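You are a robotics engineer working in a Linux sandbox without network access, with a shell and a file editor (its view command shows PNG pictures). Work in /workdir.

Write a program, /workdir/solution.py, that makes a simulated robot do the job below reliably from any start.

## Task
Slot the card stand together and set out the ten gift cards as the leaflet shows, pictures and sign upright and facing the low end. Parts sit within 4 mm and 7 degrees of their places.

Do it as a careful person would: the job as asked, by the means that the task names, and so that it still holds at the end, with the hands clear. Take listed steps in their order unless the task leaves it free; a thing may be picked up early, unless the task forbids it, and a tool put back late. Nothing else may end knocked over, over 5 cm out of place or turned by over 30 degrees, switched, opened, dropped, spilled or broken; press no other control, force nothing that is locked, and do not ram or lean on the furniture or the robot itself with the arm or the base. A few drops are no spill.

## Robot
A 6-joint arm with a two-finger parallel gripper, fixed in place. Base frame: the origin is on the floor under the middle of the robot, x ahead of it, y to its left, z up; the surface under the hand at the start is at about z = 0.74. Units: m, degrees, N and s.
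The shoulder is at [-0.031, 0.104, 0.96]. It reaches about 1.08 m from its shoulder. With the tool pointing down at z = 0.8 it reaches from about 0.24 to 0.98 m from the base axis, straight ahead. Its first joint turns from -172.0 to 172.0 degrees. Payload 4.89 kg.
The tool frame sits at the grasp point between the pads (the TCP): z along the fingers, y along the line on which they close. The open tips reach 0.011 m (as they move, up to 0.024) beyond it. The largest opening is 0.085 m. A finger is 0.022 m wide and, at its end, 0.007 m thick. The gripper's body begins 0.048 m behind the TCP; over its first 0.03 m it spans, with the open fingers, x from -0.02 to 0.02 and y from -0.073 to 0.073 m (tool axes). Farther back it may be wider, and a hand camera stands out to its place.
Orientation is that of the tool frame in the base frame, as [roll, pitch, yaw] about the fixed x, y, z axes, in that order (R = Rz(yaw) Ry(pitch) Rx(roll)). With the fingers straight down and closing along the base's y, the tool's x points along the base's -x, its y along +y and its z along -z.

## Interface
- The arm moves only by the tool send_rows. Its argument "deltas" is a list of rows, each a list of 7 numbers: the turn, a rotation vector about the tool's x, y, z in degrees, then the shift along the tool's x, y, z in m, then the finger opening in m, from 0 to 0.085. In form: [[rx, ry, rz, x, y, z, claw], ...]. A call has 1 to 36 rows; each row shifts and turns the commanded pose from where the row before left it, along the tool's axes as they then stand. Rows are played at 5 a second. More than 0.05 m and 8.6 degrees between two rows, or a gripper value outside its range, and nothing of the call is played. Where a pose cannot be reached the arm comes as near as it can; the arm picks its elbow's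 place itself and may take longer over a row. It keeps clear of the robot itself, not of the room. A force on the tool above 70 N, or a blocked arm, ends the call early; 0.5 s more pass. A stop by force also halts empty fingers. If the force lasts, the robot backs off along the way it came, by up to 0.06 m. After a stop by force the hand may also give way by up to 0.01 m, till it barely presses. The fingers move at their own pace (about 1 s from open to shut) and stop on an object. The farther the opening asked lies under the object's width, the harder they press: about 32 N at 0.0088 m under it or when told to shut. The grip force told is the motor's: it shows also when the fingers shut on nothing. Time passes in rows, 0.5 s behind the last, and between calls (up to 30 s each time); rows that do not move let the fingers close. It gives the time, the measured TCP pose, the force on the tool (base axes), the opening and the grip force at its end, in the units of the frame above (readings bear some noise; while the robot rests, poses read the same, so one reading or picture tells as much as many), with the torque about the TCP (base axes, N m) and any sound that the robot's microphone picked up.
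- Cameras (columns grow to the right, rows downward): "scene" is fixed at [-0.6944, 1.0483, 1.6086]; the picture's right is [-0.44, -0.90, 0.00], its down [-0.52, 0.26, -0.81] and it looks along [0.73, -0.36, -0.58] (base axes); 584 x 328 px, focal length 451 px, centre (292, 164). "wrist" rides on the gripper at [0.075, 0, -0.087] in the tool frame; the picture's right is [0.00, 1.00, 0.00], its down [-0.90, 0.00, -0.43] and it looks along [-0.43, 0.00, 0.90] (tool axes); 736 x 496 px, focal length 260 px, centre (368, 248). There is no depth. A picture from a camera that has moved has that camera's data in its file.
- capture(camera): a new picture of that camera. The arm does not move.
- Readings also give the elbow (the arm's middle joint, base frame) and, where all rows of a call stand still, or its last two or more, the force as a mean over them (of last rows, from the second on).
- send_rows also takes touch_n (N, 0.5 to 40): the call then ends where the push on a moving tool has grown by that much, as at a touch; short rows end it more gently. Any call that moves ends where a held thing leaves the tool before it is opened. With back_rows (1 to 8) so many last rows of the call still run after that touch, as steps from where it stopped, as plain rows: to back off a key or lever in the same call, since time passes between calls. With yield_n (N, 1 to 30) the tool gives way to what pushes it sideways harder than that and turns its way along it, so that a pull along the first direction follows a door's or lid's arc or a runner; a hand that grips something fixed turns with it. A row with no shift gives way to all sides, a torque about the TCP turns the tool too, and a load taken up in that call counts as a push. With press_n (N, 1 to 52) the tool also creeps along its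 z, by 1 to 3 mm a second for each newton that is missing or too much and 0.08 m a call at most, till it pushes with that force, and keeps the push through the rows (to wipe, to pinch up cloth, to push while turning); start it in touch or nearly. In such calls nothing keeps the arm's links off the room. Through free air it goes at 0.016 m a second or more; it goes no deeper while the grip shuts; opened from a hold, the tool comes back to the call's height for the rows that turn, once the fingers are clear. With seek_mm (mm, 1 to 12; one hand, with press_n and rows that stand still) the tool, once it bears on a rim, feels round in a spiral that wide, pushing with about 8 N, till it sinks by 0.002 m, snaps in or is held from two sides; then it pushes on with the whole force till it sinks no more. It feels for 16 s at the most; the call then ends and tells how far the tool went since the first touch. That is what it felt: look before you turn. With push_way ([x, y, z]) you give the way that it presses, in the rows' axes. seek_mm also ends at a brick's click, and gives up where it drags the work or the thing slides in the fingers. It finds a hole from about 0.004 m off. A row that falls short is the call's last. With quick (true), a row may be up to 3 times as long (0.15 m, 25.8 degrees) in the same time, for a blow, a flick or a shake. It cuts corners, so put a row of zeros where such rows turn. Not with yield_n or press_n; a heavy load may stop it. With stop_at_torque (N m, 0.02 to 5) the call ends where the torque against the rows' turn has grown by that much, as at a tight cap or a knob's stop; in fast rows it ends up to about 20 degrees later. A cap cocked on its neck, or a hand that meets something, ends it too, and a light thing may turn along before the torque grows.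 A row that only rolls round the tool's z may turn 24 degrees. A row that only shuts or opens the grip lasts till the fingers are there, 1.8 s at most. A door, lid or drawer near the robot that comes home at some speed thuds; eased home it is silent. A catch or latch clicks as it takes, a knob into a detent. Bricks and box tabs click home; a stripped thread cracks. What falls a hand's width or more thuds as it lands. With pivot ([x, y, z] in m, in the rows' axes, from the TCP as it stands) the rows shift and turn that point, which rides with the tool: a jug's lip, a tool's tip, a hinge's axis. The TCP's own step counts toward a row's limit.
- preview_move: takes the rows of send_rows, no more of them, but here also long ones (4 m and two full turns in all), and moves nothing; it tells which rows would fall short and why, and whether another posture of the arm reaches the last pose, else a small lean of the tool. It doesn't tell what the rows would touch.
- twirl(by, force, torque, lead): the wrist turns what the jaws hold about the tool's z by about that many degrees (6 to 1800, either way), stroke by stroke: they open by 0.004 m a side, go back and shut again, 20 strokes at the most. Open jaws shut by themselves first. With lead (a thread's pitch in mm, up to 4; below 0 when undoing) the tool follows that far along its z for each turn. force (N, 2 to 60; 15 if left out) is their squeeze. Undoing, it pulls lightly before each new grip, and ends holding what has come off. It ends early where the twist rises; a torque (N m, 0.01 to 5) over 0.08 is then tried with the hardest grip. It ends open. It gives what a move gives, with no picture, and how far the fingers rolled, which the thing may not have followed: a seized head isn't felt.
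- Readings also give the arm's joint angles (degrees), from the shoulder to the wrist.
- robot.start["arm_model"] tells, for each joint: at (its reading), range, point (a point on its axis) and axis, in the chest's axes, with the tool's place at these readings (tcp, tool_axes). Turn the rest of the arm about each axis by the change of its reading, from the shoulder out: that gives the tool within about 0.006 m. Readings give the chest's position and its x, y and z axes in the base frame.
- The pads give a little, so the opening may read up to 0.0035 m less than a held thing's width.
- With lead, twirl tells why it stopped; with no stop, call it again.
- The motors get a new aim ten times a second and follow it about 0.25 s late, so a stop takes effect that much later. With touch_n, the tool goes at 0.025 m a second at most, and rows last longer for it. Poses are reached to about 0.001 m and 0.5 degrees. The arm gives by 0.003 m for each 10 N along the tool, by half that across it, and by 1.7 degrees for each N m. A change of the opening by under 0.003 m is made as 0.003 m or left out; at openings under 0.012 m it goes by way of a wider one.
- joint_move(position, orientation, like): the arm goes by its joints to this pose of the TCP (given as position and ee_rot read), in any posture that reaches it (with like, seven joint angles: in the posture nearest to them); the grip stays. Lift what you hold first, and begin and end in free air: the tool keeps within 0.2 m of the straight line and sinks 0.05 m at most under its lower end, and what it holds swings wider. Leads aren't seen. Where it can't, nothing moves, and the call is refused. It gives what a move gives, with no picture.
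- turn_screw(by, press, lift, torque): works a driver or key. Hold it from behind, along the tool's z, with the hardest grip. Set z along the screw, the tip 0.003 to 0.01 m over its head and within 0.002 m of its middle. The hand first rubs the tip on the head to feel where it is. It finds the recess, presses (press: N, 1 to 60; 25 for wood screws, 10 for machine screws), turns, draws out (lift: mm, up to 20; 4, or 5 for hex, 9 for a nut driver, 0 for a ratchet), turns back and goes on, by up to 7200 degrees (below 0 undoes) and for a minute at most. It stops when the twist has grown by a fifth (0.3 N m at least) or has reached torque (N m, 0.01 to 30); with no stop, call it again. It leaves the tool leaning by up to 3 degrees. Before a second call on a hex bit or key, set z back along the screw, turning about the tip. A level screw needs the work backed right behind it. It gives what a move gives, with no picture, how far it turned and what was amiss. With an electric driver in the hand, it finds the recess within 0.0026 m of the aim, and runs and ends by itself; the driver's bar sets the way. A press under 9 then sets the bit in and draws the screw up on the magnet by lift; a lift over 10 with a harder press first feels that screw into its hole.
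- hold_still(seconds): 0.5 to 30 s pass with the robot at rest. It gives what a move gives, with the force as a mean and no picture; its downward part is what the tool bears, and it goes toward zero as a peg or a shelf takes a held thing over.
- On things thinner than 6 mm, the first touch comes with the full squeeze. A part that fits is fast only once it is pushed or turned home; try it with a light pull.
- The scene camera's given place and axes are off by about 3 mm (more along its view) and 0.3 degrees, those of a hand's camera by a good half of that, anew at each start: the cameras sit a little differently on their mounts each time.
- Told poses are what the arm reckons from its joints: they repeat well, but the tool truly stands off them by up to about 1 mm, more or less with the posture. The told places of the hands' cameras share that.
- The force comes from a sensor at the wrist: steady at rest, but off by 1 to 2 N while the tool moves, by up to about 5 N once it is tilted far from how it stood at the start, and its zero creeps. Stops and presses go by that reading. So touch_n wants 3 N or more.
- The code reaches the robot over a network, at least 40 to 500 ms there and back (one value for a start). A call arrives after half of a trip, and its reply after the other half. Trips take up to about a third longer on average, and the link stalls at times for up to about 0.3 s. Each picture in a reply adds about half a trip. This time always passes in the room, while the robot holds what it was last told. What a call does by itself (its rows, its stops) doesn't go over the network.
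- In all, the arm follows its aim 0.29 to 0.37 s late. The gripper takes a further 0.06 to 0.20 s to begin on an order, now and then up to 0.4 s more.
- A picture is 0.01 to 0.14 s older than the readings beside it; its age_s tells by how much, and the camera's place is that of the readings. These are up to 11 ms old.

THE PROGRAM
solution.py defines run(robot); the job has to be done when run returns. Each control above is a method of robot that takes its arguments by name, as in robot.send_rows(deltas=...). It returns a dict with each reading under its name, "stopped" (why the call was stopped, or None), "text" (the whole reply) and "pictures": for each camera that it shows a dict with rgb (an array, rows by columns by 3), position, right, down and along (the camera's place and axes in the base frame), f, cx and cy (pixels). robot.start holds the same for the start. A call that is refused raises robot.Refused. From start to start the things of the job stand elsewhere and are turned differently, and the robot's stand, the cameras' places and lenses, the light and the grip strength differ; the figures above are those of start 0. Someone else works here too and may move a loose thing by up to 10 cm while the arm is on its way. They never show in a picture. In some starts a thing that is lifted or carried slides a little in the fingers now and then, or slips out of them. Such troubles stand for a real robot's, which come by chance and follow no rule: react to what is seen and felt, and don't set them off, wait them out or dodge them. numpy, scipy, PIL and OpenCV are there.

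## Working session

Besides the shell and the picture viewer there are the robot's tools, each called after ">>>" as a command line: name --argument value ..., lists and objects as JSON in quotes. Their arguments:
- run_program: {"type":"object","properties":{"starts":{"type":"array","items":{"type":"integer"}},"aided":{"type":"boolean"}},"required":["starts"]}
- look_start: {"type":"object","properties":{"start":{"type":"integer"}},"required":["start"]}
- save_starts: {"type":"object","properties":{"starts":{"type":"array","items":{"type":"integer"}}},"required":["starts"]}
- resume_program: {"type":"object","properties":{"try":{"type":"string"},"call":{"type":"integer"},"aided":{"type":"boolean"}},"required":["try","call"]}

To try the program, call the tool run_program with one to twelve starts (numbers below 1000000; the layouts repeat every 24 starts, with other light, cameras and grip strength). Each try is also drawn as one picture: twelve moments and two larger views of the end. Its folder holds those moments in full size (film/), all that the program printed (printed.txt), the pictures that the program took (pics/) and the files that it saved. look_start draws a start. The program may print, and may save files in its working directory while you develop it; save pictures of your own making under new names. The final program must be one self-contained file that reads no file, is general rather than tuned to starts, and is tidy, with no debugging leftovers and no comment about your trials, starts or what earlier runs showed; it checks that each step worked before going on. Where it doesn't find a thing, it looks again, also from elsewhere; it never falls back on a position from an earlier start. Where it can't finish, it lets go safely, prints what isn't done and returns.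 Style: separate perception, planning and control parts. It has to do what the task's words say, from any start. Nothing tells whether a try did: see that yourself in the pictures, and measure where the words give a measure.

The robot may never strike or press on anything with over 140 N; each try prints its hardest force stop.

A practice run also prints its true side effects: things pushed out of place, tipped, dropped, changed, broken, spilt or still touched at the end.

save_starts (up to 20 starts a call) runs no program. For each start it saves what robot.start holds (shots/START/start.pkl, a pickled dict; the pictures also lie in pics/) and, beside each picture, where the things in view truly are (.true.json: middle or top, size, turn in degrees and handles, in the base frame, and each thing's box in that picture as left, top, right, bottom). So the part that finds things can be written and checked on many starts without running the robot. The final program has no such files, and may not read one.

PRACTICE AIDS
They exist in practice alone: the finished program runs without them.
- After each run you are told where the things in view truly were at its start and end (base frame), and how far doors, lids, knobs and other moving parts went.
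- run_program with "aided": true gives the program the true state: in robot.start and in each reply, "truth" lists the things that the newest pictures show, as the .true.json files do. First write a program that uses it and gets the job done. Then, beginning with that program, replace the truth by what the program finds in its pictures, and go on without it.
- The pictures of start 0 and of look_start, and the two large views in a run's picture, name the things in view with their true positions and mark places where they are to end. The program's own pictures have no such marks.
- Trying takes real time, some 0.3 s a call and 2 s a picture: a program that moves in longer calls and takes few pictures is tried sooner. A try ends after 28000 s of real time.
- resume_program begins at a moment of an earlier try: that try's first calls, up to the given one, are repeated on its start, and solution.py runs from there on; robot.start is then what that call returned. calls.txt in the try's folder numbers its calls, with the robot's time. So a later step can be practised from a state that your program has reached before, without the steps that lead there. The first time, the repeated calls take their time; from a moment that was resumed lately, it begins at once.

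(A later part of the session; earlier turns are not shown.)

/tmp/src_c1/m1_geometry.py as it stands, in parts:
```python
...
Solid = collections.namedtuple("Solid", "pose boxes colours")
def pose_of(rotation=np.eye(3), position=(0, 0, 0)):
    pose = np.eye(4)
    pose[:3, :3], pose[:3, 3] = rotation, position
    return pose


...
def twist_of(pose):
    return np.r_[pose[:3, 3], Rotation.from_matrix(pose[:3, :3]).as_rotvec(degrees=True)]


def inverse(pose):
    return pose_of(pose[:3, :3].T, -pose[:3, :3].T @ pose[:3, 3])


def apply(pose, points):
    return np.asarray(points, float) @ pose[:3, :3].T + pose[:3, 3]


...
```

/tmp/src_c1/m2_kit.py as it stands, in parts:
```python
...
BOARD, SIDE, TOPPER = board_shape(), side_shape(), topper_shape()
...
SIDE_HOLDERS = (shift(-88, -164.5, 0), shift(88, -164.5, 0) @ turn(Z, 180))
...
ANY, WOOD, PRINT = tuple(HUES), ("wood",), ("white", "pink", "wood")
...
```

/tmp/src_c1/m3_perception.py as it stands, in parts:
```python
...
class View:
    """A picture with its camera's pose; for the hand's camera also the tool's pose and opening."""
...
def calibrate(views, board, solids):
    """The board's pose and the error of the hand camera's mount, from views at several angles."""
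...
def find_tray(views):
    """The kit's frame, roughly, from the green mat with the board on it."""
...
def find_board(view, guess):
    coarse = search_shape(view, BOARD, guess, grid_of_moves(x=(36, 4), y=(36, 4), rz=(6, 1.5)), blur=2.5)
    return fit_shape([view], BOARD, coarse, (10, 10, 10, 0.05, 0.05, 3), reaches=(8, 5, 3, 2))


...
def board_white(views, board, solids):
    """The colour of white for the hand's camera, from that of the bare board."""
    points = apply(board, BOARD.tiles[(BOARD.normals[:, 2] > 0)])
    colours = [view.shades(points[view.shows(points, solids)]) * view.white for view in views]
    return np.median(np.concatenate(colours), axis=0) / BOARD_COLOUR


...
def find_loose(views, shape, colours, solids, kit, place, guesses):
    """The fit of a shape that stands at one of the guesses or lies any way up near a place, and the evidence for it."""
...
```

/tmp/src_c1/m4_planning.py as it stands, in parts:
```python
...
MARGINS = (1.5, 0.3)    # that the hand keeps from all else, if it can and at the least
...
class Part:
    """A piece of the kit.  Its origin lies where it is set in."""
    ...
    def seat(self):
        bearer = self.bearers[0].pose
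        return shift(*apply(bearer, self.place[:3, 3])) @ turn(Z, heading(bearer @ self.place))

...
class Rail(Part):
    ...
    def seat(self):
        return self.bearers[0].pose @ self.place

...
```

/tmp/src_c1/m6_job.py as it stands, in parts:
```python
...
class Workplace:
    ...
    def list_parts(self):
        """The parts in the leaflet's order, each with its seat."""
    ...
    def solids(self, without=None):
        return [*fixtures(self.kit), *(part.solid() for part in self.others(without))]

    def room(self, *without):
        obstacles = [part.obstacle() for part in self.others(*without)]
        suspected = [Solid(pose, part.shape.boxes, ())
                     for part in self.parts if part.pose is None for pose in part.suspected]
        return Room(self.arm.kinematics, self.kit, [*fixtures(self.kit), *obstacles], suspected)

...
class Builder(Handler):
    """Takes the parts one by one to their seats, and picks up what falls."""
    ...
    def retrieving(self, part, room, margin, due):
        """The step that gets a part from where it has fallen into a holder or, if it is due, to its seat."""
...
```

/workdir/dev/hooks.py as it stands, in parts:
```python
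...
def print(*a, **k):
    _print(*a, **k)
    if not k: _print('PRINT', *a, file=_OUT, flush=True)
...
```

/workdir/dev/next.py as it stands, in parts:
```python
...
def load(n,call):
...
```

```bash
cd /workdir; sed -n 275,445p src/m4_planning.py
```

```text
    def entering(self, seat, x=0.0, y=0.0, z=0.0):
        """Its pose on the way in, at an offset from the seat."""
        return seat @ shift(x, y, z) @ turn(X, self.tilt)

    def slid(self, slide, pinch):
        """The move in the fingers by which its foot has gone so far along x."""
        return shift(x=slide)

    def misplacement(self, seat):
        return min((difference(seat, self.pose @ turn(Z, angle)) for angle in self.turns),
                   key=lambda error: np.linalg.norm(error[3:]))

    def sits_in(self, seat):
        return self.pose is not None and np.all(np.abs(self.misplacement(seat)) < self.tolerance)

    def lies_as(self, pose):
        """Whether it has about this place already, and the same kind of face down."""
        moved = apply(pose, self.shape.middle) - apply(self.pose, self.shape.middle)
        return np.linalg.norm(moved) < 10 and np.allclose(np.abs(pose[2, :3]), np.abs(self.pose[2, :3]), atol=0.2)

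    def resting(self, attitude):
        """Its pose on a rest at the origin, from its attitude in an upright hand; None if that doesn't do."""
        points = apply(attitude, self.shape.skin)
        return shift(*-apply(attitude, self.shape.middle)[:2], -points[:, 2].min()) @ attitude


class Side(Part):
    colours, aside, sag, press, squaring = ("brown", "wood", "orange"), 60.0, 22.0, 8.0, 14.0
    tolerance = (2.5, 2.5, 1.8, 4.0, 1.2, 2.0)
    holders, stands, rests = SIDE_HOLDERS, (0, 90), ON_SIDE_HOLDERS
    pinches = pinches_across([*sections_of([shift(z=22.75) @ turn(X, 90)], 62.5, PLATE),
                              *sections_of([shift(46.65, 0, 80) @ turn(Y, 90) @ turn(X, 90)], 46.7, PLATE),
                              *sections_of([shift(-47, 0, 1.75) @ turn(X, 90)], 20.5, PLATE)], *PLATE_PINCH)

    def grasps(self):
        return [grasp_at(10, 36, PLATE, facing) for facing in (180, 0)]


class Rail(Part):
    """It goes in tilted: its front edge finds the steps' notches, and the hand clears the rail above."""

    colours, turns, play, reaches = ("wood", "brown"), (0, 180), (2.0, 2.0, 1.5, 0.5, 0.6, 1.0), (5, 3, 2, 2)
    wobbles = [shift(z=1.5 * abs(tip) / 7 + 2.3 * abs(end)) @ turn(Y, 1.3 * end)
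               @ shift(z=RAIL_NOTCH - RAIL_HEIGHT) @ turn(X, tip) @ shift(z=RAIL_HEIGHT - RAIL_NOTCH)
               for tip in (0, 7, -7, 14, -14) for end in (0, 1, -1)]
    aside, gaps, release = 0.0, (7.0, 4.0, 2.0, 1.2), 2.5
    rim, tilt, setback = NOTCH_DEPTH + RAIL_NOTCH, 8.0, 2.2
    offsets = (0.0, -0.7, 0.7, -1.4, 1.4, -0.35, 0.35, -1.05, 1.05, -2.1, 2.1, -2.8, 2.8, 0.0, -0.7, 0.7)
    tolerance = (3.0, 2.8, 1.9, 3.0, 0.65, 1.0)
    rests = ((0, -164.5, 0, 0), *ON_MAT)
    HOLDS = (0, 20, -20, 40, -40, 60, -60, 80, -80)
    pinches = pinches_across([section for x in HOLDS for section in (
        *sections_of([shift(x, 0, -RAIL_HEIGHT / 2)], RAIL_WIDTH, RAIL_HEIGHT),
        *sections_of([shift(x, 0, -RAIL_HEIGHT / 2) @ turn(X, 90)], RAIL_HEIGHT, RAIL_WIDTH))],
        (13.0, 9.0, 6.5), (0, 25, -25), (0, 15, -15))

    def __init__(self, *details):
        super().__init__(*details)
        self.outline = BLANK_RAIL

    def seat(self):
        return self.bearers[0].pose @ self.place

    def entering(self, seat, x=0.0, y=0.0, z=0.0):
        ceiling = RAIL_NOTCH - RAIL_HEIGHT
        rise = RAIL_WIDTH / 2 * np.sin(np.radians(self.tilt))
        return seat @ shift(x, y, z + ceiling + rise) @ turn(X, self.tilt) @ shift(z=-ceiling)

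    def grasps(self):
        return [grasp_at(x, -depth, RAIL_WIDTH, facing) for x in self.HOLDS
                for depth in (12, 9, 7, 5.5) for facing in (0, 180)]

    def resting(self, attitude):
        """If it isn't upright, it leans so that it rolls a quarter turn toward that."""
        if attitude[2, 2] > 0.5:
            return super().resting(attitude)
        if attitude[1, 2] > -0.5:
            return shift(y=5.0) @ super().resting(turn(X, 50 if attitude[2, 2] > -0.5 else 58) @ attitude)
        return None


class Card(Part):
    printed, certain, wobbles, gaps = True, 1.1, grid_of_moves(rx=(7, 0.7)), (14.0, 9.0, 6.0, 4.0)
    rim, holder_rim, tilt, home = SLOT_DEPTH, SLOT_DEPTH, -1.7, 6.5
    offsets = spiral(1.2, 1.5, 25, 3.0)
    tolerance = (2.8, 2.8, 2.8, 6.9, 2.5, 3.0)
    holders, stands = CARD_HOLDERS, (0, 90, -90, 180)

    def __init__(self, colour, *details):
        super().__init__(f"{colour} card", CARD, None, *details)
        self.colours = {"black": ("black", "white"), "white": ("white", "pink")}.get(colour, (colour,))

    def solid(self):
        return Solid(self.pose, self.shape.boxes, self.colours + PRINT)

    def obstacle(self):
        """A touch merely tips a card upright in its seat."""
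        return self.solid()._replace(pose=upright(self.pose)) if self.done else self.solid()

    def grasps(self):
        return [grasp_at(0, CARD_HEIGHT - depth, CARD_THICKNESS, facing, lean) for lean in (0, 5, 9, 13, 18, 25, 35, 45)
                for facing in (0, 180) for depth in (22, 18, 15, 12, 10)]


class Topper(Part):
    colours, turns = ("pink", "wood", "brown"), (0, 180)
    play, wobbles = (0.5, 0.5, 0.3, 1.0, 1.0, 3.0), grid_of_moves(rx=(5, 1), ry=(5, 1))
    rim, holder_rim, home, offsets = SOCKET_DEPTH, SOCKET_DEPTH, 8.0, spiral(1.2, 1.0, 29, 2.0)
    drift, tolerance = 12.0, (2.0, 2.0, 2.8, 6.5, 6.5, 6.9)
    holders, rests = TOPPER_HOLDERS, ON_MAT
    pinches = pinches_across(
        [*sections_of([shift(z=z) @ turn(Y, -90) @ turn(X, a) for z in (36, 24, 12, 5) for a in (0, 90)], STEM, STEM),
         *sections_of([shift(z=82) @ turn(Y, -90) @ turn(X, 90)], WINGSPAN, PLATE)],
        (5.9, 4.5), (0, 20, -20, 38, -38), (0, 15, -15, 30, -30))

    def slid(self, slide, pinch):
        """Its stem is too narrow to be levelled, so it has rather turned about the pinch."""
        return about(pinch, turn(Y, -np.degrees(slide / pinch[2]))) if pinch[2] > 55 else shift(x=slide)

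    def grasps(self):
        """By the wings; or, when it lies, by the stem."""
        wings = [grasp_at(0, z, PLATE, facing, lean)
                 for lean, z in ((0, 65), (15, 68), (25, 70)) for facing in (0, 180)]
        return wings + [grasp_at(side * lift, z, STEM, facing, side * lean, turn(Z, angle))
                        for lean, lift in ((45, 4.8), (55, 3.3), (38, 5.6)) for z in (34, 26)
                        for angle in (90, 0) for side in (1, -1) for facing in (0, 180)]


class Sign(Part):
    """It is held by one end with the hand leaning outward, clear of the cards behind its slot."""

    colours, printed, aside = ("brown", "white", "wood", "orange"), True, 125.0
    play = (1.2, 0.5, 0.3, 1.0, 0.15, 0.2)
    wobbles = [shift(z=abs(rise) / 2) @ turn(Y, np.degrees(rise / SIGN_LENGTH)) @ lean
               for rise in (0, SIGN_DEPTH, -SIGN_DEPTH) for lean in grid_of_moves(rx=(9, 1.5))]
    release, sag, rim, holder_rim, tilt = 3.0, 30.0, SIGN_DEPTH, HOLDER_DEPTH, 3.0
    press, squaring, home, drift = 6.0, 8.0, 2.5, 0.0
    tolerance = (2.8, 2.5, 2.2, 6.9, 1.3, 1.1)
    holders, stands, rests = (SIGN_HOLDER,), (0, 90, -90, 180), ON_CARD_HOLDERS + ON_SIDE_HOLDERS
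    HOLDS = (0, 30, -30, 55, -55, 68, -68)
    pinches = pinches_across(
        sections_of([shift(x, 0, SIGN_HEIGHT / 2) @ turn(X, 90) for x in HOLDS], SIGN_HEIGHT, PLATE), *PLATE_PINCH)

    def __init__(self, *details):
        super().__init__(*details)
        self.outline = BLANK_SIGN

    def grasps(self):
        return [grasp_at(end * x, z, PLATE, facing if end > 0 else 180 - facing, end * lean)
                for x, z, lean in ((66, 20, 55), (70, 24, 50), (74, 24, 55)) for end in (1, -1) for facing in (180, 0)]


# How to take a part: its pose, the tool's pose and opening as the fingers get round it, the grasp that results,
# and the shifts that swing it into line with the fingers (loosely: before they close) and, last, take it free.
Pick = collections.namedtuple("Pick", "start tool opening grasp way loosely", defaults=((), False))


def is_new(part, tool):
    """Whether this pose of the hand is unlike those with which it has failed to get the part."""
    return all(np.linalg.norm(difference(failed, tool)) > 16 for failed in part.failures)


def plan_pick(room, part, start, grasp, margin):
    """The pick by this grasp, if it is in reach and clear of all else."""
    tool = start @ grasp.tool
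    if slant(-tool[:3, 2]) < STEEPEST and is_new(part, tool) and room.fits(tool, grasp.width, 0.2):
        for opening in (min(grasp.width + 2 * gap, 85.0) for gap in part.gaps):
            if room.leads_to(tool, opening, margin):
                way = room.way_out(part.shape, start, grasp) if room.works_at(tool) else None
                return None if way is None else Pick(start, tool, opening, grasp, [way])
```

```bash
cd /workdir; python3 - <<'E'
import glob,cv2,numpy as np
D='/workdir/runs/025_start60/pics/'
fs=sorted(glob.glob(D+'*wrist.png'))
print([f.split('/')[-1][:3] for f in fs[-32:]])
sel=[f for f in fs if int(f.split('/')[-1][:3])>=330][:16]
ims=[]
for f in sel:
    im=cv2.imread(f); im=cv2.resize(im[30:400,110:630],None,fx=.75,fy=.75,interpolation=cv2.INTER_AREA); cv2.putText(im,f.split('/')[-1][:3],(4,22),0,.8,(0,0,255),2); ims.append(im)
ims+=[ims[0]*0]*(-len(ims)%4)
cv2.imwrite('/workdir/view/a.png',np.vstack([np.hstack(ims[i:i+4]) for i in range(0,len(ims),4)]))
E
cat runs/025_start60/pics/433_wrist.json | head -40
```

```text
['307', '309', '320', '322', '328', '334', '337', '346', '348', '350', '352', '360', '362', '364', '366', '378', '380', '382', '385', '388', '394', '397', '399', '402', '404', '410', '413', '420', '427', '429', '431', '433']
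{"position": [0.4103, 0.5935, 1.1149], "right": [-0.7047, 0.7095, -0.003], "down": [0.6397, 0.6371, 0.43], "along": [0.307, 0.301, -0.9028], "f": 259.6, "cx": 368.0, "cy": 248.0, "age_s": 0.036}
```

View /workdir/view/a.png

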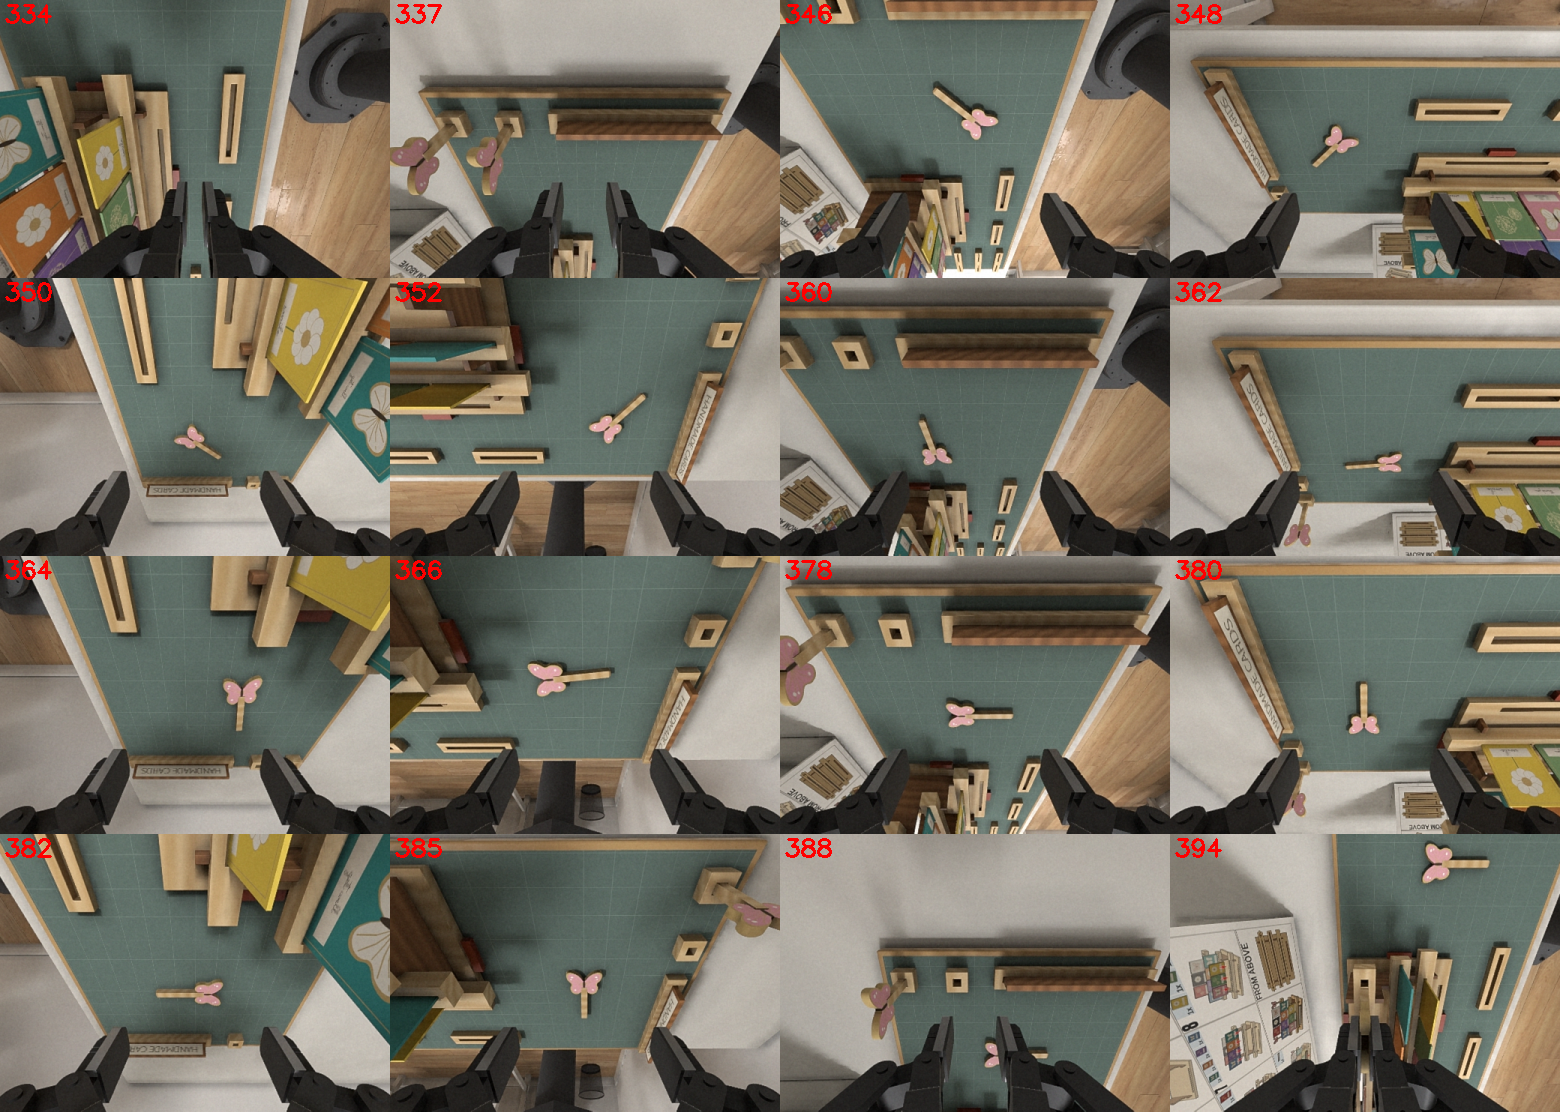

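```bash
cd /workdir; cat src/m5_control.py; sed -n 1,60p src/m3_perception.py; ls shots | head -40 | tr '\n' ' '
```

```text
# ======================================================================================
# Control
# ======================================================================================

class Arm:
    """Absolute moves, the grip, forces and pictures, on top of the robot's relative rows."""

    def __init__(self, robot):
        self.robot, self.kinematics = robot, Kinematics(robot.start)
        self.take_readings(robot.start)
        self.aim, self.claw = self.pose.copy(), min(self.opening, 85.0)
        self.holding = None         # the width of what is in the fingers
        self.mount_error, self.mounts, self.white = np.eye(4), [], None

    def take_readings(self, reply):
        axes = Rotation.from_euler("xyz", reply["ee_rot"], degrees=True).as_matrix()
        self.pose = pose_of(axes, np.array(reply["position"]) * 1000)
        self.force, self.opening = np.array(reply["wrist_force"], float), reply["grip_width"] * 1000

    def play(self, poses, rest=0, **options):
        """Sends poses as rows, then rests for so many rows; returns why the arm stopped, if it did."""
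        poses, stopped = [*poses, *[None] * rest], None
        while poses and not stopped:
            rows, aims = [], [self.aim]
            for pose in poses[:36]:
                step = np.zeros(6) if pose is None else difference(aims[-1], pose)
                step = np.r_[step[:3].round(1), step[3:].round(2)]
                aims.append(aims[-1] @ twist(step))
                rows.append([*step[3:].tolist(), *(step[:3] / 1000).round(4).tolist(), round(self.claw / 1000, 4)])
            try:
                reply = self.robot.send_rows(deltas=rows, **options)
            except self.robot.Refused as refusal:
                raise Setback(f"a move was refused: {refusal}") from refusal
            self.take_readings(reply)
            poses, stopped = poses[36:], reply["stopped"]
            self.aim = self.aim_after(stopped, aims) if stopped else aims[-1]
            if self.holding and (self.opening < 0.4 * self.holding or "left the tool" in (stopped or "")):
                self.holding = None
                raise Dropped("it slipped out of the fingers")
        return stopped

    def aim_after(self, stopped, aims):
        """The commanded pose after a stop: on the line of the last row that moved, or else the measured one."""
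        row = re.search(r"row (\d+)", stopped)
        if row and "row's line" in stopped:
            for start, end in reversed(list(zip(aims, aims[1:int(row[1]) + 1]))):
                run = difference(start, end)
                if run[:3] @ run[:3] > 0.005:
                    share = difference(start, self.pose)[:3] @ run[:3] / (run[:3] @ run[:3])
                    return start @ twist(np.r_[run[:3] * share, run[3:] * np.clip(share, 0, 1)])
        return self.pose.copy()

    def path(self, *targets, step=40.0, angle=8.0):
        """Straight lines through the targets, with a pause at each corner."""
        poses, start = [], self.aim
        for target in targets:
            poses += [start] * bool(poses) + self.kinematics.line(start, target, step, angle)
            start = target
        return poses

    def follow(self, poses, rest=2):
        """A move through free air; returns by how much it fell short.  The aim follows where the tool really went."""
        stopped = self.play(poses, rest)
        if stopped:
            raise Setback(f"the arm was stopped: {stopped}")
        error = difference(self.aim, self.pose)
        astray = np.linalg.norm(error[:3]) > 1.5 or np.linalg.norm(error[3:]) > 0.8
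        note('      ASTRAY', error) if astray else None
        self.aim = self.aim @ twist(error * (1.0 if astray else 0.15))
        return np.linalg.norm(error[:3])

    def move(self, *targets, step=40.0, angle=8.0, rest=2):
        self.follow(self.path(*targets, step=step, angle=angle), rest)

    def sweep(self, route, goal):
        """Rises to the route, follows it, and comes down to the goal; returns by how much it fell short."""
        fine = [pose for a, b in zip(route, route[1:]) for pose in self.kinematics.line(a, b, 14.0, 2.6)]
        rise = self.kinematics.line(self.aim, route[0], 30.0, 8.0)
        descent = self.kinematics.line(route[-1], goal, 25.0, 8.0)
        return self.follow([*rise, None, *fine[2::3], route[-1], None, *descent])

    def feel(self, *targets, limit, step=2.0):
        """A slow move that ends where it meets limit newtons; returns whether it did."""
        return self.play(self.path(*targets, step=step, angle=step), rest=2, touch_n=limit) is not None

    def wipe(self, poses, force):
        """Follows poses with the finger tips kept pressed onto what is under them."""
        self.play(poses, press_n=float(force))
        self.aim = self.pose.copy()

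    def grip(self, opening):
        self.claw, self.holding = float(opening), None
        self.play([], rest=1)

    def view_of(self, picture):
        view = View(picture, opening=self.opening, white=self.white)
        self.mounts.append(twist_of(inverse(self.pose) @ view.camera))
        view.tool = view.camera @ inverse(twist(np.mean(self.mounts, axis=0)))
        view.camera = view.camera @ self.mount_error
        return view

    def look(self):
        return self.view_of(self.robot.capture(camera="wrist")["pictures"]["wrist"])

    def look_from_afar(self):
        return View(self.robot.capture(camera="scene")["pictures"]["scene"])


# ======================================================================================
# Perception: cameras and the fitting of shapes to pictures
# ======================================================================================

LINEAR_LIGHT = (np.arange(256, dtype=np.float32) / 255) ** 2.2


def white_of(rgb):
    """The colour of white in a picture: that of its bright, nearly grey parts."""
    colours = rgb[::3, ::3].reshape(-1, 3).astype(np.float32) + 1
    greyish = colours[(colours.min(1) > 0.78 * colours.max(1)) & (colours.min(1) > 70)]
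    if len(greyish) < 200:
        return np.full(3, np.percentile(colours, 90))
    return np.median(greyish[greyish.sum(1) >= np.percentile(greyish.sum(1), 40)], axis=0)


def bits_of(colours):
    return sum(1 << ANY.index(colour) for colour in set(colours))


class View:
    """A picture with its camera's pose; for the hand's camera also the tool's pose and opening."""

    def __init__(self, picture, tool=None, opening=None, white=None):
        self.rgb = np.ascontiguousarray(picture["rgb"][..., :3], np.uint8)
        axes = np.stack([picture["right"], picture["down"], picture["along"]], axis=1)
        self.camera = pose_of(Rotation.from_matrix(axes).as_matrix(), np.array(picture["position"]) * 1000)
        self.focal, self.centre = picture["f"], np.array([picture["cx"], picture["cy"]]) - 0.5
        self.tool, self.opening = tool, opening
        self.white = white_of(self.rgb) if white is None else white

    def gripper(self):
        """The gripper as far as it may hide things, with a margin."""
        solids = gripper_solids(self.tool, self.opening) if self.tool is not None else []
        return [solid._replace(boxes=solid.boxes + [[-1.5], [1.5]]) for solid in solids]

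    def project(self, points, camera=None):
        """The pixels and depths of points of the base frame."""
        local = apply(inverse(self.camera if camera is None else camera), points)
        depth = local[..., 2]
        return self.focal * local[..., :2] / np.maximum(depth, 1.0)[..., None] + self.centre, depth

    def shows(self, points, solids=(), margin=6):
        """Which points lie in the picture, with neither the gripper nor the solids in front."""
        pixels, depth = self.project(points)
        seen = (depth > 20) & (pixels > margin).all(-1) & (pixels < 2 * self.centre - margin).all(-1)
        seen[seen] = ~hidden(self.camera[:3, 3], points[seen], [*solids, *self.gripper()])
        return seen

    def colours(self, pixels):
        """The picture between its pixels, in linear light."""
        light = LINEAR_LIGHT[self.rgb]
        where = [pixels[..., 1], pixels[..., 0]]
        return np.stack([map_coordinates(light[..., c], where, order=1, mode="nearest") for c in range(3)], -1)

    def shades(self, points):
        """The colours seen at points of the base frame, with white as 1."""
        return self.colours(self.project(points)[0]) ** (1 / 2.2) * 255 / self.white

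0 1 10 11 12 13 14 15 16 17 18 19 2 20 21 22 23 3 4 5 6 7 8 9 
```

```bash
cd /workdir; grep -n "^def \|^class " src/m3_perception.py src/m1_geometry.py; ls runs/025_start60/pics | grep png | head -12; ls dev
```

```text
src/m3_perception.py:8:def white_of(rgb):
src/m3_perception.py:17:def bits_of(colours):
src/m3_perception.py:21:class View:
src/m3_perception.py:102:class EdgeMarks:
src/m3_perception.py:153:def robust_solve(misfit, start, spread, tolerance):
src/m3_perception.py:165:class Fit:
src/m3_perception.py:180:def fit_shape(views, shape, guess, spread, solids=(), reaches=(5, 3, 2, 2), start=None, pivot=(0, 0, 0)):
src/m3_perception.py:194:def edge_contrast(view, shape, guess, moves, solids=(), blur=1.2):
src/m3_perception.py:211:def search_shape(view, shape, guess, moves, solids=(), blur=1.2):
src/m3_perception.py:215:def grid_of_moves(**ranges):
src/m3_perception.py:222:def calibrate(views, board, solids):
src/m3_perception.py:247:def match_turned(image, template, anchor, angles):
src/m3_perception.py:264:def find_tray(views):
src/m3_perception.py:286:def find_board(view, guess):
src/m3_perception.py:291:def is_wood(colours):
src/m3_perception.py:297:def middle_line(view, pose, along, solids):
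src/m3_perception.py:306:def holes_of(name, along):
src/m3_perception.py:313:def read_rail(view, pose, names, solids):
src/m3_perception.py:334:def find_rails(view, kit, names, solids):
src/m3_perception.py:361:def board_white(views, board, solids):
src/m3_perception.py:368:def hues_at(view, points, solids):
src/m3_perception.py:374:def name_cards(view, holders, solids):
src/m3_perception.py:388:class Evidence:
src/m3_perception.py:432:def measure(view, shape, colours, guess, spread, wobbles, solids, reaches):
src/m3_perception.py:446:def slide_of(views, shape, grip, reach):
src/m3_perception.py:468:def fit_in_place(views, shape, pose, solids):
src/m3_perception.py:472:def shows_card_in(views, seat, solids):
src/m3_perception.py:477:def is_missing(views, shape, colours, pose, solids):
src/m3_perception.py:486:class Outlines:
src/m3_perception.py:538:def hunt(evidence, outlines, shape, kit, place, count=6):
src/m3_perception.py:588:def plausibility(shape, pose, solids, kit):
src/m3_perception.py:597:def find_loose(views, shape, colours, solids, kit, place, guesses):
src/m3_perception.py:614:def face_of(views, shape, pose, solids):
src/m3_perception.py:632:def likeness(face, known):
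src/m3_perception.py:644:def orient(views, shape, pose, known, solids):
src/m3_perception.py:653:def identify_rail(views, names, pose, solids):
src/m1_geometry.py:27:def pose_of(rotation=np.eye(3), position=(0, 0, 0)):
src/m1_geometry.py:33:def shift(x=0.0, y=0.0, z=0.0):
src/m1_geometry.py:37:def turn(axis, angle):
src/m1_geometry.py:41:def twist(step):
src/m1_geometry.py:46:def about(point, move):
src/m1_geometry.py:51:def twist_of(pose):
src/m1_geometry.py:55:def inverse(pose):
src/m1_geometry.py:59:def apply(pose, points):
src/m1_geometry.py:63:def difference(reference, pose):
src/m1_geometry.py:68:def distance_of(pose, other):
src/m1_geometry.py:72:def raised(pose, height):
src/m1_geometry.py:76:def heading(pose):
src/m1_geometry.py:81:def upright(pose):
src/m1_geometry.py:85:def squared(pose):
src/m1_geometry.py:91:def slant(axis):
src/m1_geometry.py:96:def wrap(angle):
src/m1_geometry.py:100:def box(x, y, z):
src/m1_geometry.py:105:def corners_of(boxes):
src/m1_geometry.py:109:def hidden(eye, points, solids):
src/m1_geometry.py:123:class Blocks:
src/m1_geometry.py:168:def shifted(pose, shifts):
src/m1_geometry.py:175:def skin(solids, spacing):
src/m1_geometry.py:186:def tiles_of(boxes, size):
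000_scene.png
000_wrist.png
002_wrist.png
005_wrist.png
007_wrist.png
010_wrist.png
012_wrist.png
015_wrist.png
018_wrist.png
021_wrist.png
029_wrist.png
038_wrist.png
askew.py
ba.py
batch.sh
blocks.py
core.py
d1.py
drill.py
dropstat.py
ends.py
exp1.py
exp2.py
fit1.py
fit2.py
fit3.py
hooks.py
inject.py
leafpos.py
lg.py
lib0.py
lifts.py
m2.py
miss.py
mont.py
next.py
ov.py
p1.py
plot.py
railstat.py
rec.sh
resume.py
resume_state.py
sec.sh
sim.py
simlog.py
simview.py
slides.py
start6.py
strip.py
sub.py
t_col.py
t_col2.py
t_drop.py
t_end.py
t_end2.py
t_faces.py
t_false.py
t_found.py
t_held.py
t_hunt.py
t_ident.py
t_inhand.py
t_inhand2.py
t_inhand3.py
t_insp.py
t_lab.py
t_loose.py
t_loose2.py
t_meas.py
t_meas2.py
t_orient.py
t_ov.py
t_plan.py
t_rails.py
t_ret.py
t_slide.py
t_slide2.py
t_tip.py
t_tray.py
t_x.py
tail_level.py
tail_slips.py
tools.py
vs.py
why.py
```

```bash
cd /workdir; sed -n 385,485p src/m3_perception.py; sed -n 586,612p src/m3_perception.py; sed -n 120,170p src/m1_geometry.py
cat > dev/offline.py <<'E'
"""a Builder for a clean run, from its saved pictures"""
import sys,glob,json,pickle,cv2,numpy as np
src=''.join(open(f).read() for f in sorted(glob.glob('/workdir/src/m[1-6]*.py')))
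def note(*a): print(*a)
def note_truth(*a): pass
def note_found(*a): pass
def note_slide(*a): pass
def ncall(): return 0
exec(compile(src,'src','exec'))
np.set_printoptions(precision=2,suppress=True,linewidth=200)
MOUNT=pose_of(Rotation.from_matrix(np.stack([[0,1,0],[-.9,0,-.43],[-.43,0,.9]],1)).as_matrix(),(75,0,-87))
def picture(D,n,cam='wrist'):
    p=json.load(open(f'{D}/pics/{n:03d}_{cam}.json')); p['rgb']=cv2.imread(f'{D}/pics/{n:03d}_{cam}.png')[...,::-1]; return p
def builder(D):
    start=int(D.split('start')[1]); S=pickle.load(open(f'/workdir/shots/{start%24}/start.pkl','rb'))
    class R: pass
    r=R(); r.start=S; b=Builder(r)
    def view(n,opening=85.):
        v=View(picture(D,n),opening=opening,white=b.arm.white); v.tool=v.camera@inverse(MOUNT); v.camera=v.camera@b.arm.mount_error; v.index=n; return v
    ns=sorted(int(f.split('/')[-1][:3]) for f in glob.glob(D+'/pics/*wrist.png'))
    rough=find_tray([View(picture(D,0,'scene')),view(0)]); views=[view(n) for n in ns[1:6]]
    found=find_board(views[0],rough); sides=[Solid(found.pose@h,SIDE.boxes,ANY) for h in SIDE_HOLDERS]
    fit,b.arm.mount_error=calibrate(views,found.pose,sides)
    b.kit,b.board=fit.pose,Part('base',BOARD,fit.pose); b.board.done=True; b.arm.white=board_white(views,b.kit,sides); b.list_parts()
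    return b,view
E
cat > /tmp/t60.py <<'E'
exec(open('/workdir/dev/offline.py').read())
b,view=builder('/workdir/runs/025_start60')
for p in b.parts[:15]: p.pose=p.seat(); p.done=True
part=b.parts[15]
for ns in ((346,348,350,352),(360,362,364,366),(378,380,382,385)):
    views=[view(n) for n in ns]; part.pose=None
    fit,ev=find_loose(views,part.outline,part.colours,b.solids(),b.kit,np.array([250,-60,0.]),[])
    print(ns,fit.share,ev,twist_of(inverse(b.kit)@fit.pose)); print((inverse(b.kit)@fit.pose)[:3], apply(inverse(b.kit)@fit.pose,TOPPER.skin)[:,2].min())
    part.pose=fit.pose
    for m in MARGINS:
        s=b.retrieving(part,b.room(part),m,True); print(m,s and (twist_of(s.args[1].grasp.tool),s.args[1].opening))
    pickle.dump(fit.pose,open(f'/tmp/p{ns[0]}.pkl','wb'))
E
python3 /tmp/t60.py
```

```text
    return [CARD_COLOURS[i] for i in columns], shares[rows, columns].min()


class Evidence:
    """What pictures say for and against a thing of certain colours, the main one first, being at a place.

    A pixel speaks for it if it has such a colour and the known solids don't account for that; it
    speaks against it if it shows just what the known solids would show without the thing.
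    """

    def __init__(self, views, colours, solids):
        self.layers = []
        for view in views:
            depths, expected = view.render(solids)
            for axis in (0, 1):
                expected = np.bitwise_or.reduce([np.roll(expected, step, axis) for step in (-1, 0, 1)])
            main, own, explained = (view.hues & bits > 0 for bits in (bits_of(colours[:1]), bits_of(colours), expected))
            blobs = cv2.blur((own & ~explained).astype(np.float32), (3, 3)) > 0.5
            values = np.where(explained, np.select([main, own], [0.15, -0.3], -1.0), own & blobs)
            self.layers.append((view, np.pad(depths, 1), np.pad(values, 1)))

    def at(self, points):
        """For each view: its camera's place, the evidence at the points, and whether they are in sight."""
        for view, depths, values in self.layers:
            pixels, depth = view.project(points)
            cells = np.clip(pixels / 2 + 1.5, 0, np.array(values.shape[::-1]) - 1).astype(int)
            seen = (depth > 20) & (depth < depths[cells[..., 1], cells[..., 0]] + 1.0)
            yield view.camera[:3, 3], values[cells[..., 1], cells[..., 0]] * seen, seen

    def weigh(self, shape, poses):
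        """The evidence for the shape at each pose, and the area that it is drawn from."""
        rotations = np.swapaxes(poses[:, :3, :3], 1, 2)
        points, normals = shape.tiles @ rotations + poses[:, None, :3, 3], shape.normals @ rotations
        total, area = 0.0, 0.0
        for eye, value, seen in self.at(points):
            rays = eye - points
            size = np.maximum((normals * rays).sum(-1), 0) / np.linalg.norm(rays, axis=-1)
            total += (size * np.where(shape.plain, value, np.maximum(value, 0))).sum(1)
            area += (size * seen * np.where(shape.plain, 1.0, 0.5)).sum(1)
        return total, area

    def share(self, shape, pose):
        """The evidence for the shape at one pose, from -1 to about 1."""
        total, area = self.weigh(shape, pose[None])
        return total[0] / max(area[0], 200.0)


def measure(view, shape, colours, guess, spread, wobbles, solids, reaches):
    """The fit of a shape that stands at about the guess, give or take one of the wobbles; and the evidence for it."""
    evidence, starts = Evidence([view], colours, solids), np.array([guess @ wobble for wobble in wobbles])
    weights = evidence.weigh(shape, starts)[0]
    merits = weights / max(np.abs(weights).max(), 200.0) + 2 * edge_contrast(view, shape, guess, wobbles, solids)
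    found = []
    for start in starts[np.argsort(-merits)[:6]]:
        fit = fit_shape([view], shape, start, spread, solids, reaches)
        strain = np.linalg.norm(difference(start, fit.pose) / spread) + distance_of(guess, start) / 1.5
        share = evidence.share(shape, fit.pose)
        found.append((fit.share + share - 0.04 * strain, fit, share))
    return max(found, key=lambda entry: entry[0])[1:]


def slide_of(views, shape, grip, reach):
    """How far, up to reach, a held plate has slid along its x; zero if that can't be seen.

    The hand's camera sees it edge-on.  Its far end is a step no wider than itself that stays put in all pictures.
    """
    corners = shape.start * (1, 0, 1)
    corner = corners[views[0].project(apply(views[0].tool @ grip, corners))[0][:, 1].argmin()]
    slides = np.sign(grip[0, 0]) * np.arange(reach, -reach, -0.25)

    def steps_along(lines):
        points = corner + slides[:, None, None] * X + np.outer(lines, Y)
        profiles = [view.colours(view.project(apply(view.tool @ grip, points))[0]).mean(1) for view in views]
        return np.linalg.norm(gaussian_filter1d(np.log(np.add(profiles, 0.02)), 2, axis=1, order=1), axis=2) * 4

    beside = np.minimum(*(steps_along(side * (shape.thickness / 2 + np.array([2.5, 3.5]))) for side in (1, -1)))
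    steps = np.maximum(steps_along(np.array([-0.2, 0, 0.2]) * shape.thickness) - beside, 0)
    steady = np.mean(steps / (steps + 0.15), axis=0)
    peaks = np.flatnonzero((steady > max(0.55, 0.9 * steady.max())) & (steady == maximum_filter1d(steady, 13)))
    note_slide(views, shape, grip, reach, slides[peaks], steady[peaks])
    return slides[peaks[0]] if len(peaks) else 0.0


def fit_in_place(views, shape, pose, solids):
    return fit_shape(views, shape, pose, (1.0, 1.0, 0.7, 2.0, 0.5, 0.5), solids, (3, 2, 2))


def shows_card_in(views, seat, solids):
    """Whether the views bear out a card that stands level in the seat, however it leans."""
    return any(fit_in_place(views, CARD, seat @ turn(X, lean), solids).share > 0.68 for lean in (-6, 6, -3, 3, 0))


def is_missing(views, shape, colours, pose, solids):
    """Whether views that have the place in plain sight speak against a shape being at this pose."""
    if sum(view.shows(apply(pose, shape.tiles), solids).mean() for view in views) < 0.8:
        return False
    fit = fit_in_place(views, shape, pose, solids)
    note('      audit', apply(pose, shape.middle).round(), 'edges %.2f evidence %.2f' % (fit.share, Evidence(views, colours, solids).share(shape, fit.pose)), difference(pose, fit.pose))
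    return fit.share < min(0.7, 0.45 - Evidence(views, colours, solids).share(shape, fit.pose))




def plausibility(shape, pose, solids, kit):
    """From 1 down to 0 as a shape floats, or sinks into the tray, or sinks deeper than a slot into other things."""
    gaps = [Blocks(some).gaps(shape.blocks, pose, reach=20.0).min()
            for some in ([solid for solid in solids if solid.colours], [Solid(kit, GROUND, ())])]
    slot = SLOT_DEPTH if shape.thickness < 10 else NOTCH_DEPTH
    excess = max(gaps[0] - 2, -gaps[0] - slot - 1, -gaps[1] - 1.5, 0)
    return is_over_table(apply(inverse(kit) @ pose, shape.middle)) / (1 + (excess / 3) ** 2)


def find_loose(views, shape, colours, solids, kit, place, guesses):
    """The fit of a shape that stands at one of the guesses or lies any way up near a place, and the evidence for it."""
    evidence, best = Evidence(views, colours, solids), (-np.inf, None, 0.0)
    outlines, guesses = Outlines(evidence, shape), np.array(guesses)
    merits = evidence.weigh(shape, guesses)[0] + EDGE_WORTH * outlines.weigh(guesses, 3.0)
    starts = [(pose, (1.5, 1, 1, 2, 1, 1), (3, 2, 2)) for pose in guesses[np.argsort(-merits)[:4]]]
    starts += [(pose, (6, 6, 6, 8, 8, 8), reaches) for pose in hunt(evidence, outlines, shape, kit, place)
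               for reaches in ((7, 5, 3, 2), (3, 2, 2))]
    for pose, spread, reaches in starts:
        fit = fit_shape(views, shape, pose, spread, solids, reaches, pivot=shape.middle)
        total = evidence.weigh(shape, fit.pose[None])[0][0] + EDGE_WORTH * outlines.weigh(fit.pose[None], 2.5)[0]
        likely = plausibility(shape, fit.pose, solids, kit)
        if total * fit.share ** 3 * likely > best[0]:
            best = total * fit.share ** 3 * likely, fit, evidence.share(shape, fit.pose) * likely
    return best[1:]

    return covered


class Blocks:
    """The boxes of some solids, by their middles, axes and half sizes."""

    def __init__(self, solids):
        self.middles = np.concatenate([apply(pose, boxes.mean(1)) for pose, boxes, _ in solids])
        self.axes = np.array([pose[:3, :3] for pose, boxes, _ in solids for _ in boxes])
        self.halves = np.concatenate([(boxes[:, 1] - boxes[:, 0]) / 2 for _, boxes, _ in solids])

    def local(self, points, which):
        axes = self.axes[which]
        return np.tensordot(points, axes, (-1, 1)) - np.einsum("bi,bij->bj", self.middles[which], axes)

    def distances(self, points, which=slice(None)):
        """From each point to each of the boxes."""
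        return np.linalg.norm(np.maximum(np.abs(self.local(points, which)) - self.halves[which], 0), axis=-1)

    def drops(self, points, most=60.0):
        """How far each point can sink, up to most, before it meets a box; below zero if it is inside one."""
        which = self.distances(points.mean(0)) < np.linalg.norm(np.ptp(points, axis=0)) / 2 + most
        local, down, halves = self.local(points, which), 1e-9 - self.axes[which, 2], self.halves[which]
        near, far = (-halves - local) / down, (halves - local) / down
        enter, leave = np.minimum(near, far).max(-1), np.maximum(near, far).min(-1)
        return np.where((enter < leave) & (leave > 0), enter, most).min(-1, initial=most)

    def gaps(self, body, poses, reach=8.0):
        """From other blocks at each pose to each of the boxes, up to reach; below zero where they overlap."""
        poses = np.reshape(poses, (-1, 4, 4))
        middles = body.middles @ np.swapaxes(poses[:, :3, :3], 1, 2) + poses[:, None, :3, 3]
        radii, centre = np.linalg.norm(body.halves, axis=1) + reach, middles.mean((0, 1))
        near = np.flatnonzero(self.distances(centre) < (np.linalg.norm(middles - centre, axis=2) + radii).max())
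        pose, own, other = np.nonzero(self.distances(middles, near) < radii[:, None])
        other = near[other]
        into = np.swapaxes(self.axes[other], 1, 2)
        turned = into @ poses[pose, :3, :3] @ body.axes[own]
        offsets = into @ (middles[pose, own] - self.middles[other])[..., None]
        edges = np.swapaxes(turned, 1, 2)
        crossed = np.cross(np.eye(3)[:, None], edges[:, None]).reshape(-1, 9, 3)
        axes = np.concatenate([np.broadcast_to(np.eye(3), edges.shape), edges, crossed], axis=1)
        apart = (np.abs(axes @ offsets) - np.abs(axes) @ self.halves[other, :, None]
                 - np.abs(axes @ turned) @ body.halves[own, :, None])[..., 0]
        gaps = np.full((len(poses), len(self.middles)), reach)
        np.minimum.at(gaps, (pose, other), ((apart - 1e-6) / (np.linalg.norm(axes, axis=2) + 1e-9)).max(1))
        return gaps


def shifted(pose, shifts):
    """The pose moved by each of the shifts."""
    poses = np.tile(pose, (len(shifts), 1, 1))Traceback (most recent call last):
  File "/tmp/t60.py", line 7, in <module>
    fit,ev=find_loose(views,part.outline,part.colours,b.solids(),b.kit,np.array([250,-60,0.]),[])
           ~~~~~~~~~~^^^^^^^^^^^^^^^^^^^^^^^^^^^^^^^^^^^^^^^^^^^^^^^^^^^^^^^^^^^^^^^^^^^^^^^^^^^^
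  File "src", line 1037, in find_loose
  File "src", line 852, in weigh
IndexError: too many indices for array: array is 1-dimensional, but 3 were indexed
```

```bash
cd /workdir; sed -i 's/np.array(\[250,-60,0.\]),\[\])/np.array([250,-60,0.]),[b.kit@TOPPER_HOLDERS[0]])/' /tmp/t60.py; python3 /tmp/t60.py
```

```text
(346, 348, 350, 352) 0.8379310344827586 0.9823670025896429 [ 291.59  -61.28   -8.2   -40.08 -102.43  102.85]
[[ -0.74   0.    -0.67 291.59]
 [  0.67  -0.01  -0.74 -61.28]
 [ -0.01  -1.     0.    -8.2 ]] -12.124617835049628
1.5 None
0.3 (array([  -0.  ,  -21.9 ,   51.1 , -100.84, -100.84,  -41.77]), 31.8)
(360, 362, 364, 366) 0.8027681660899654 0.977010427493676 [286.05 -34.65  -8.03  72.72 -64.   -64.74]
[[  0.12   0.    -0.99 286.05]
 [ -0.99  -0.01  -0.12 -34.65]
 [ -0.01   1.     0.    -8.03]] -11.972879862065302
1.5 None
0.3 None
(378, 380, 382, 385) 0.8650519031141869 0.9828942110352594 [ 255.79 -111.94   -8.03    0.12 -127.2  -127.2 ]
[[  -1.      0.     -0.    255.79]
 [  -0.      0.      1.   -111.94]
 [   0.      1.     -0.     -8.03]] -11.928491467655181
1.5 None
0.3 None
```

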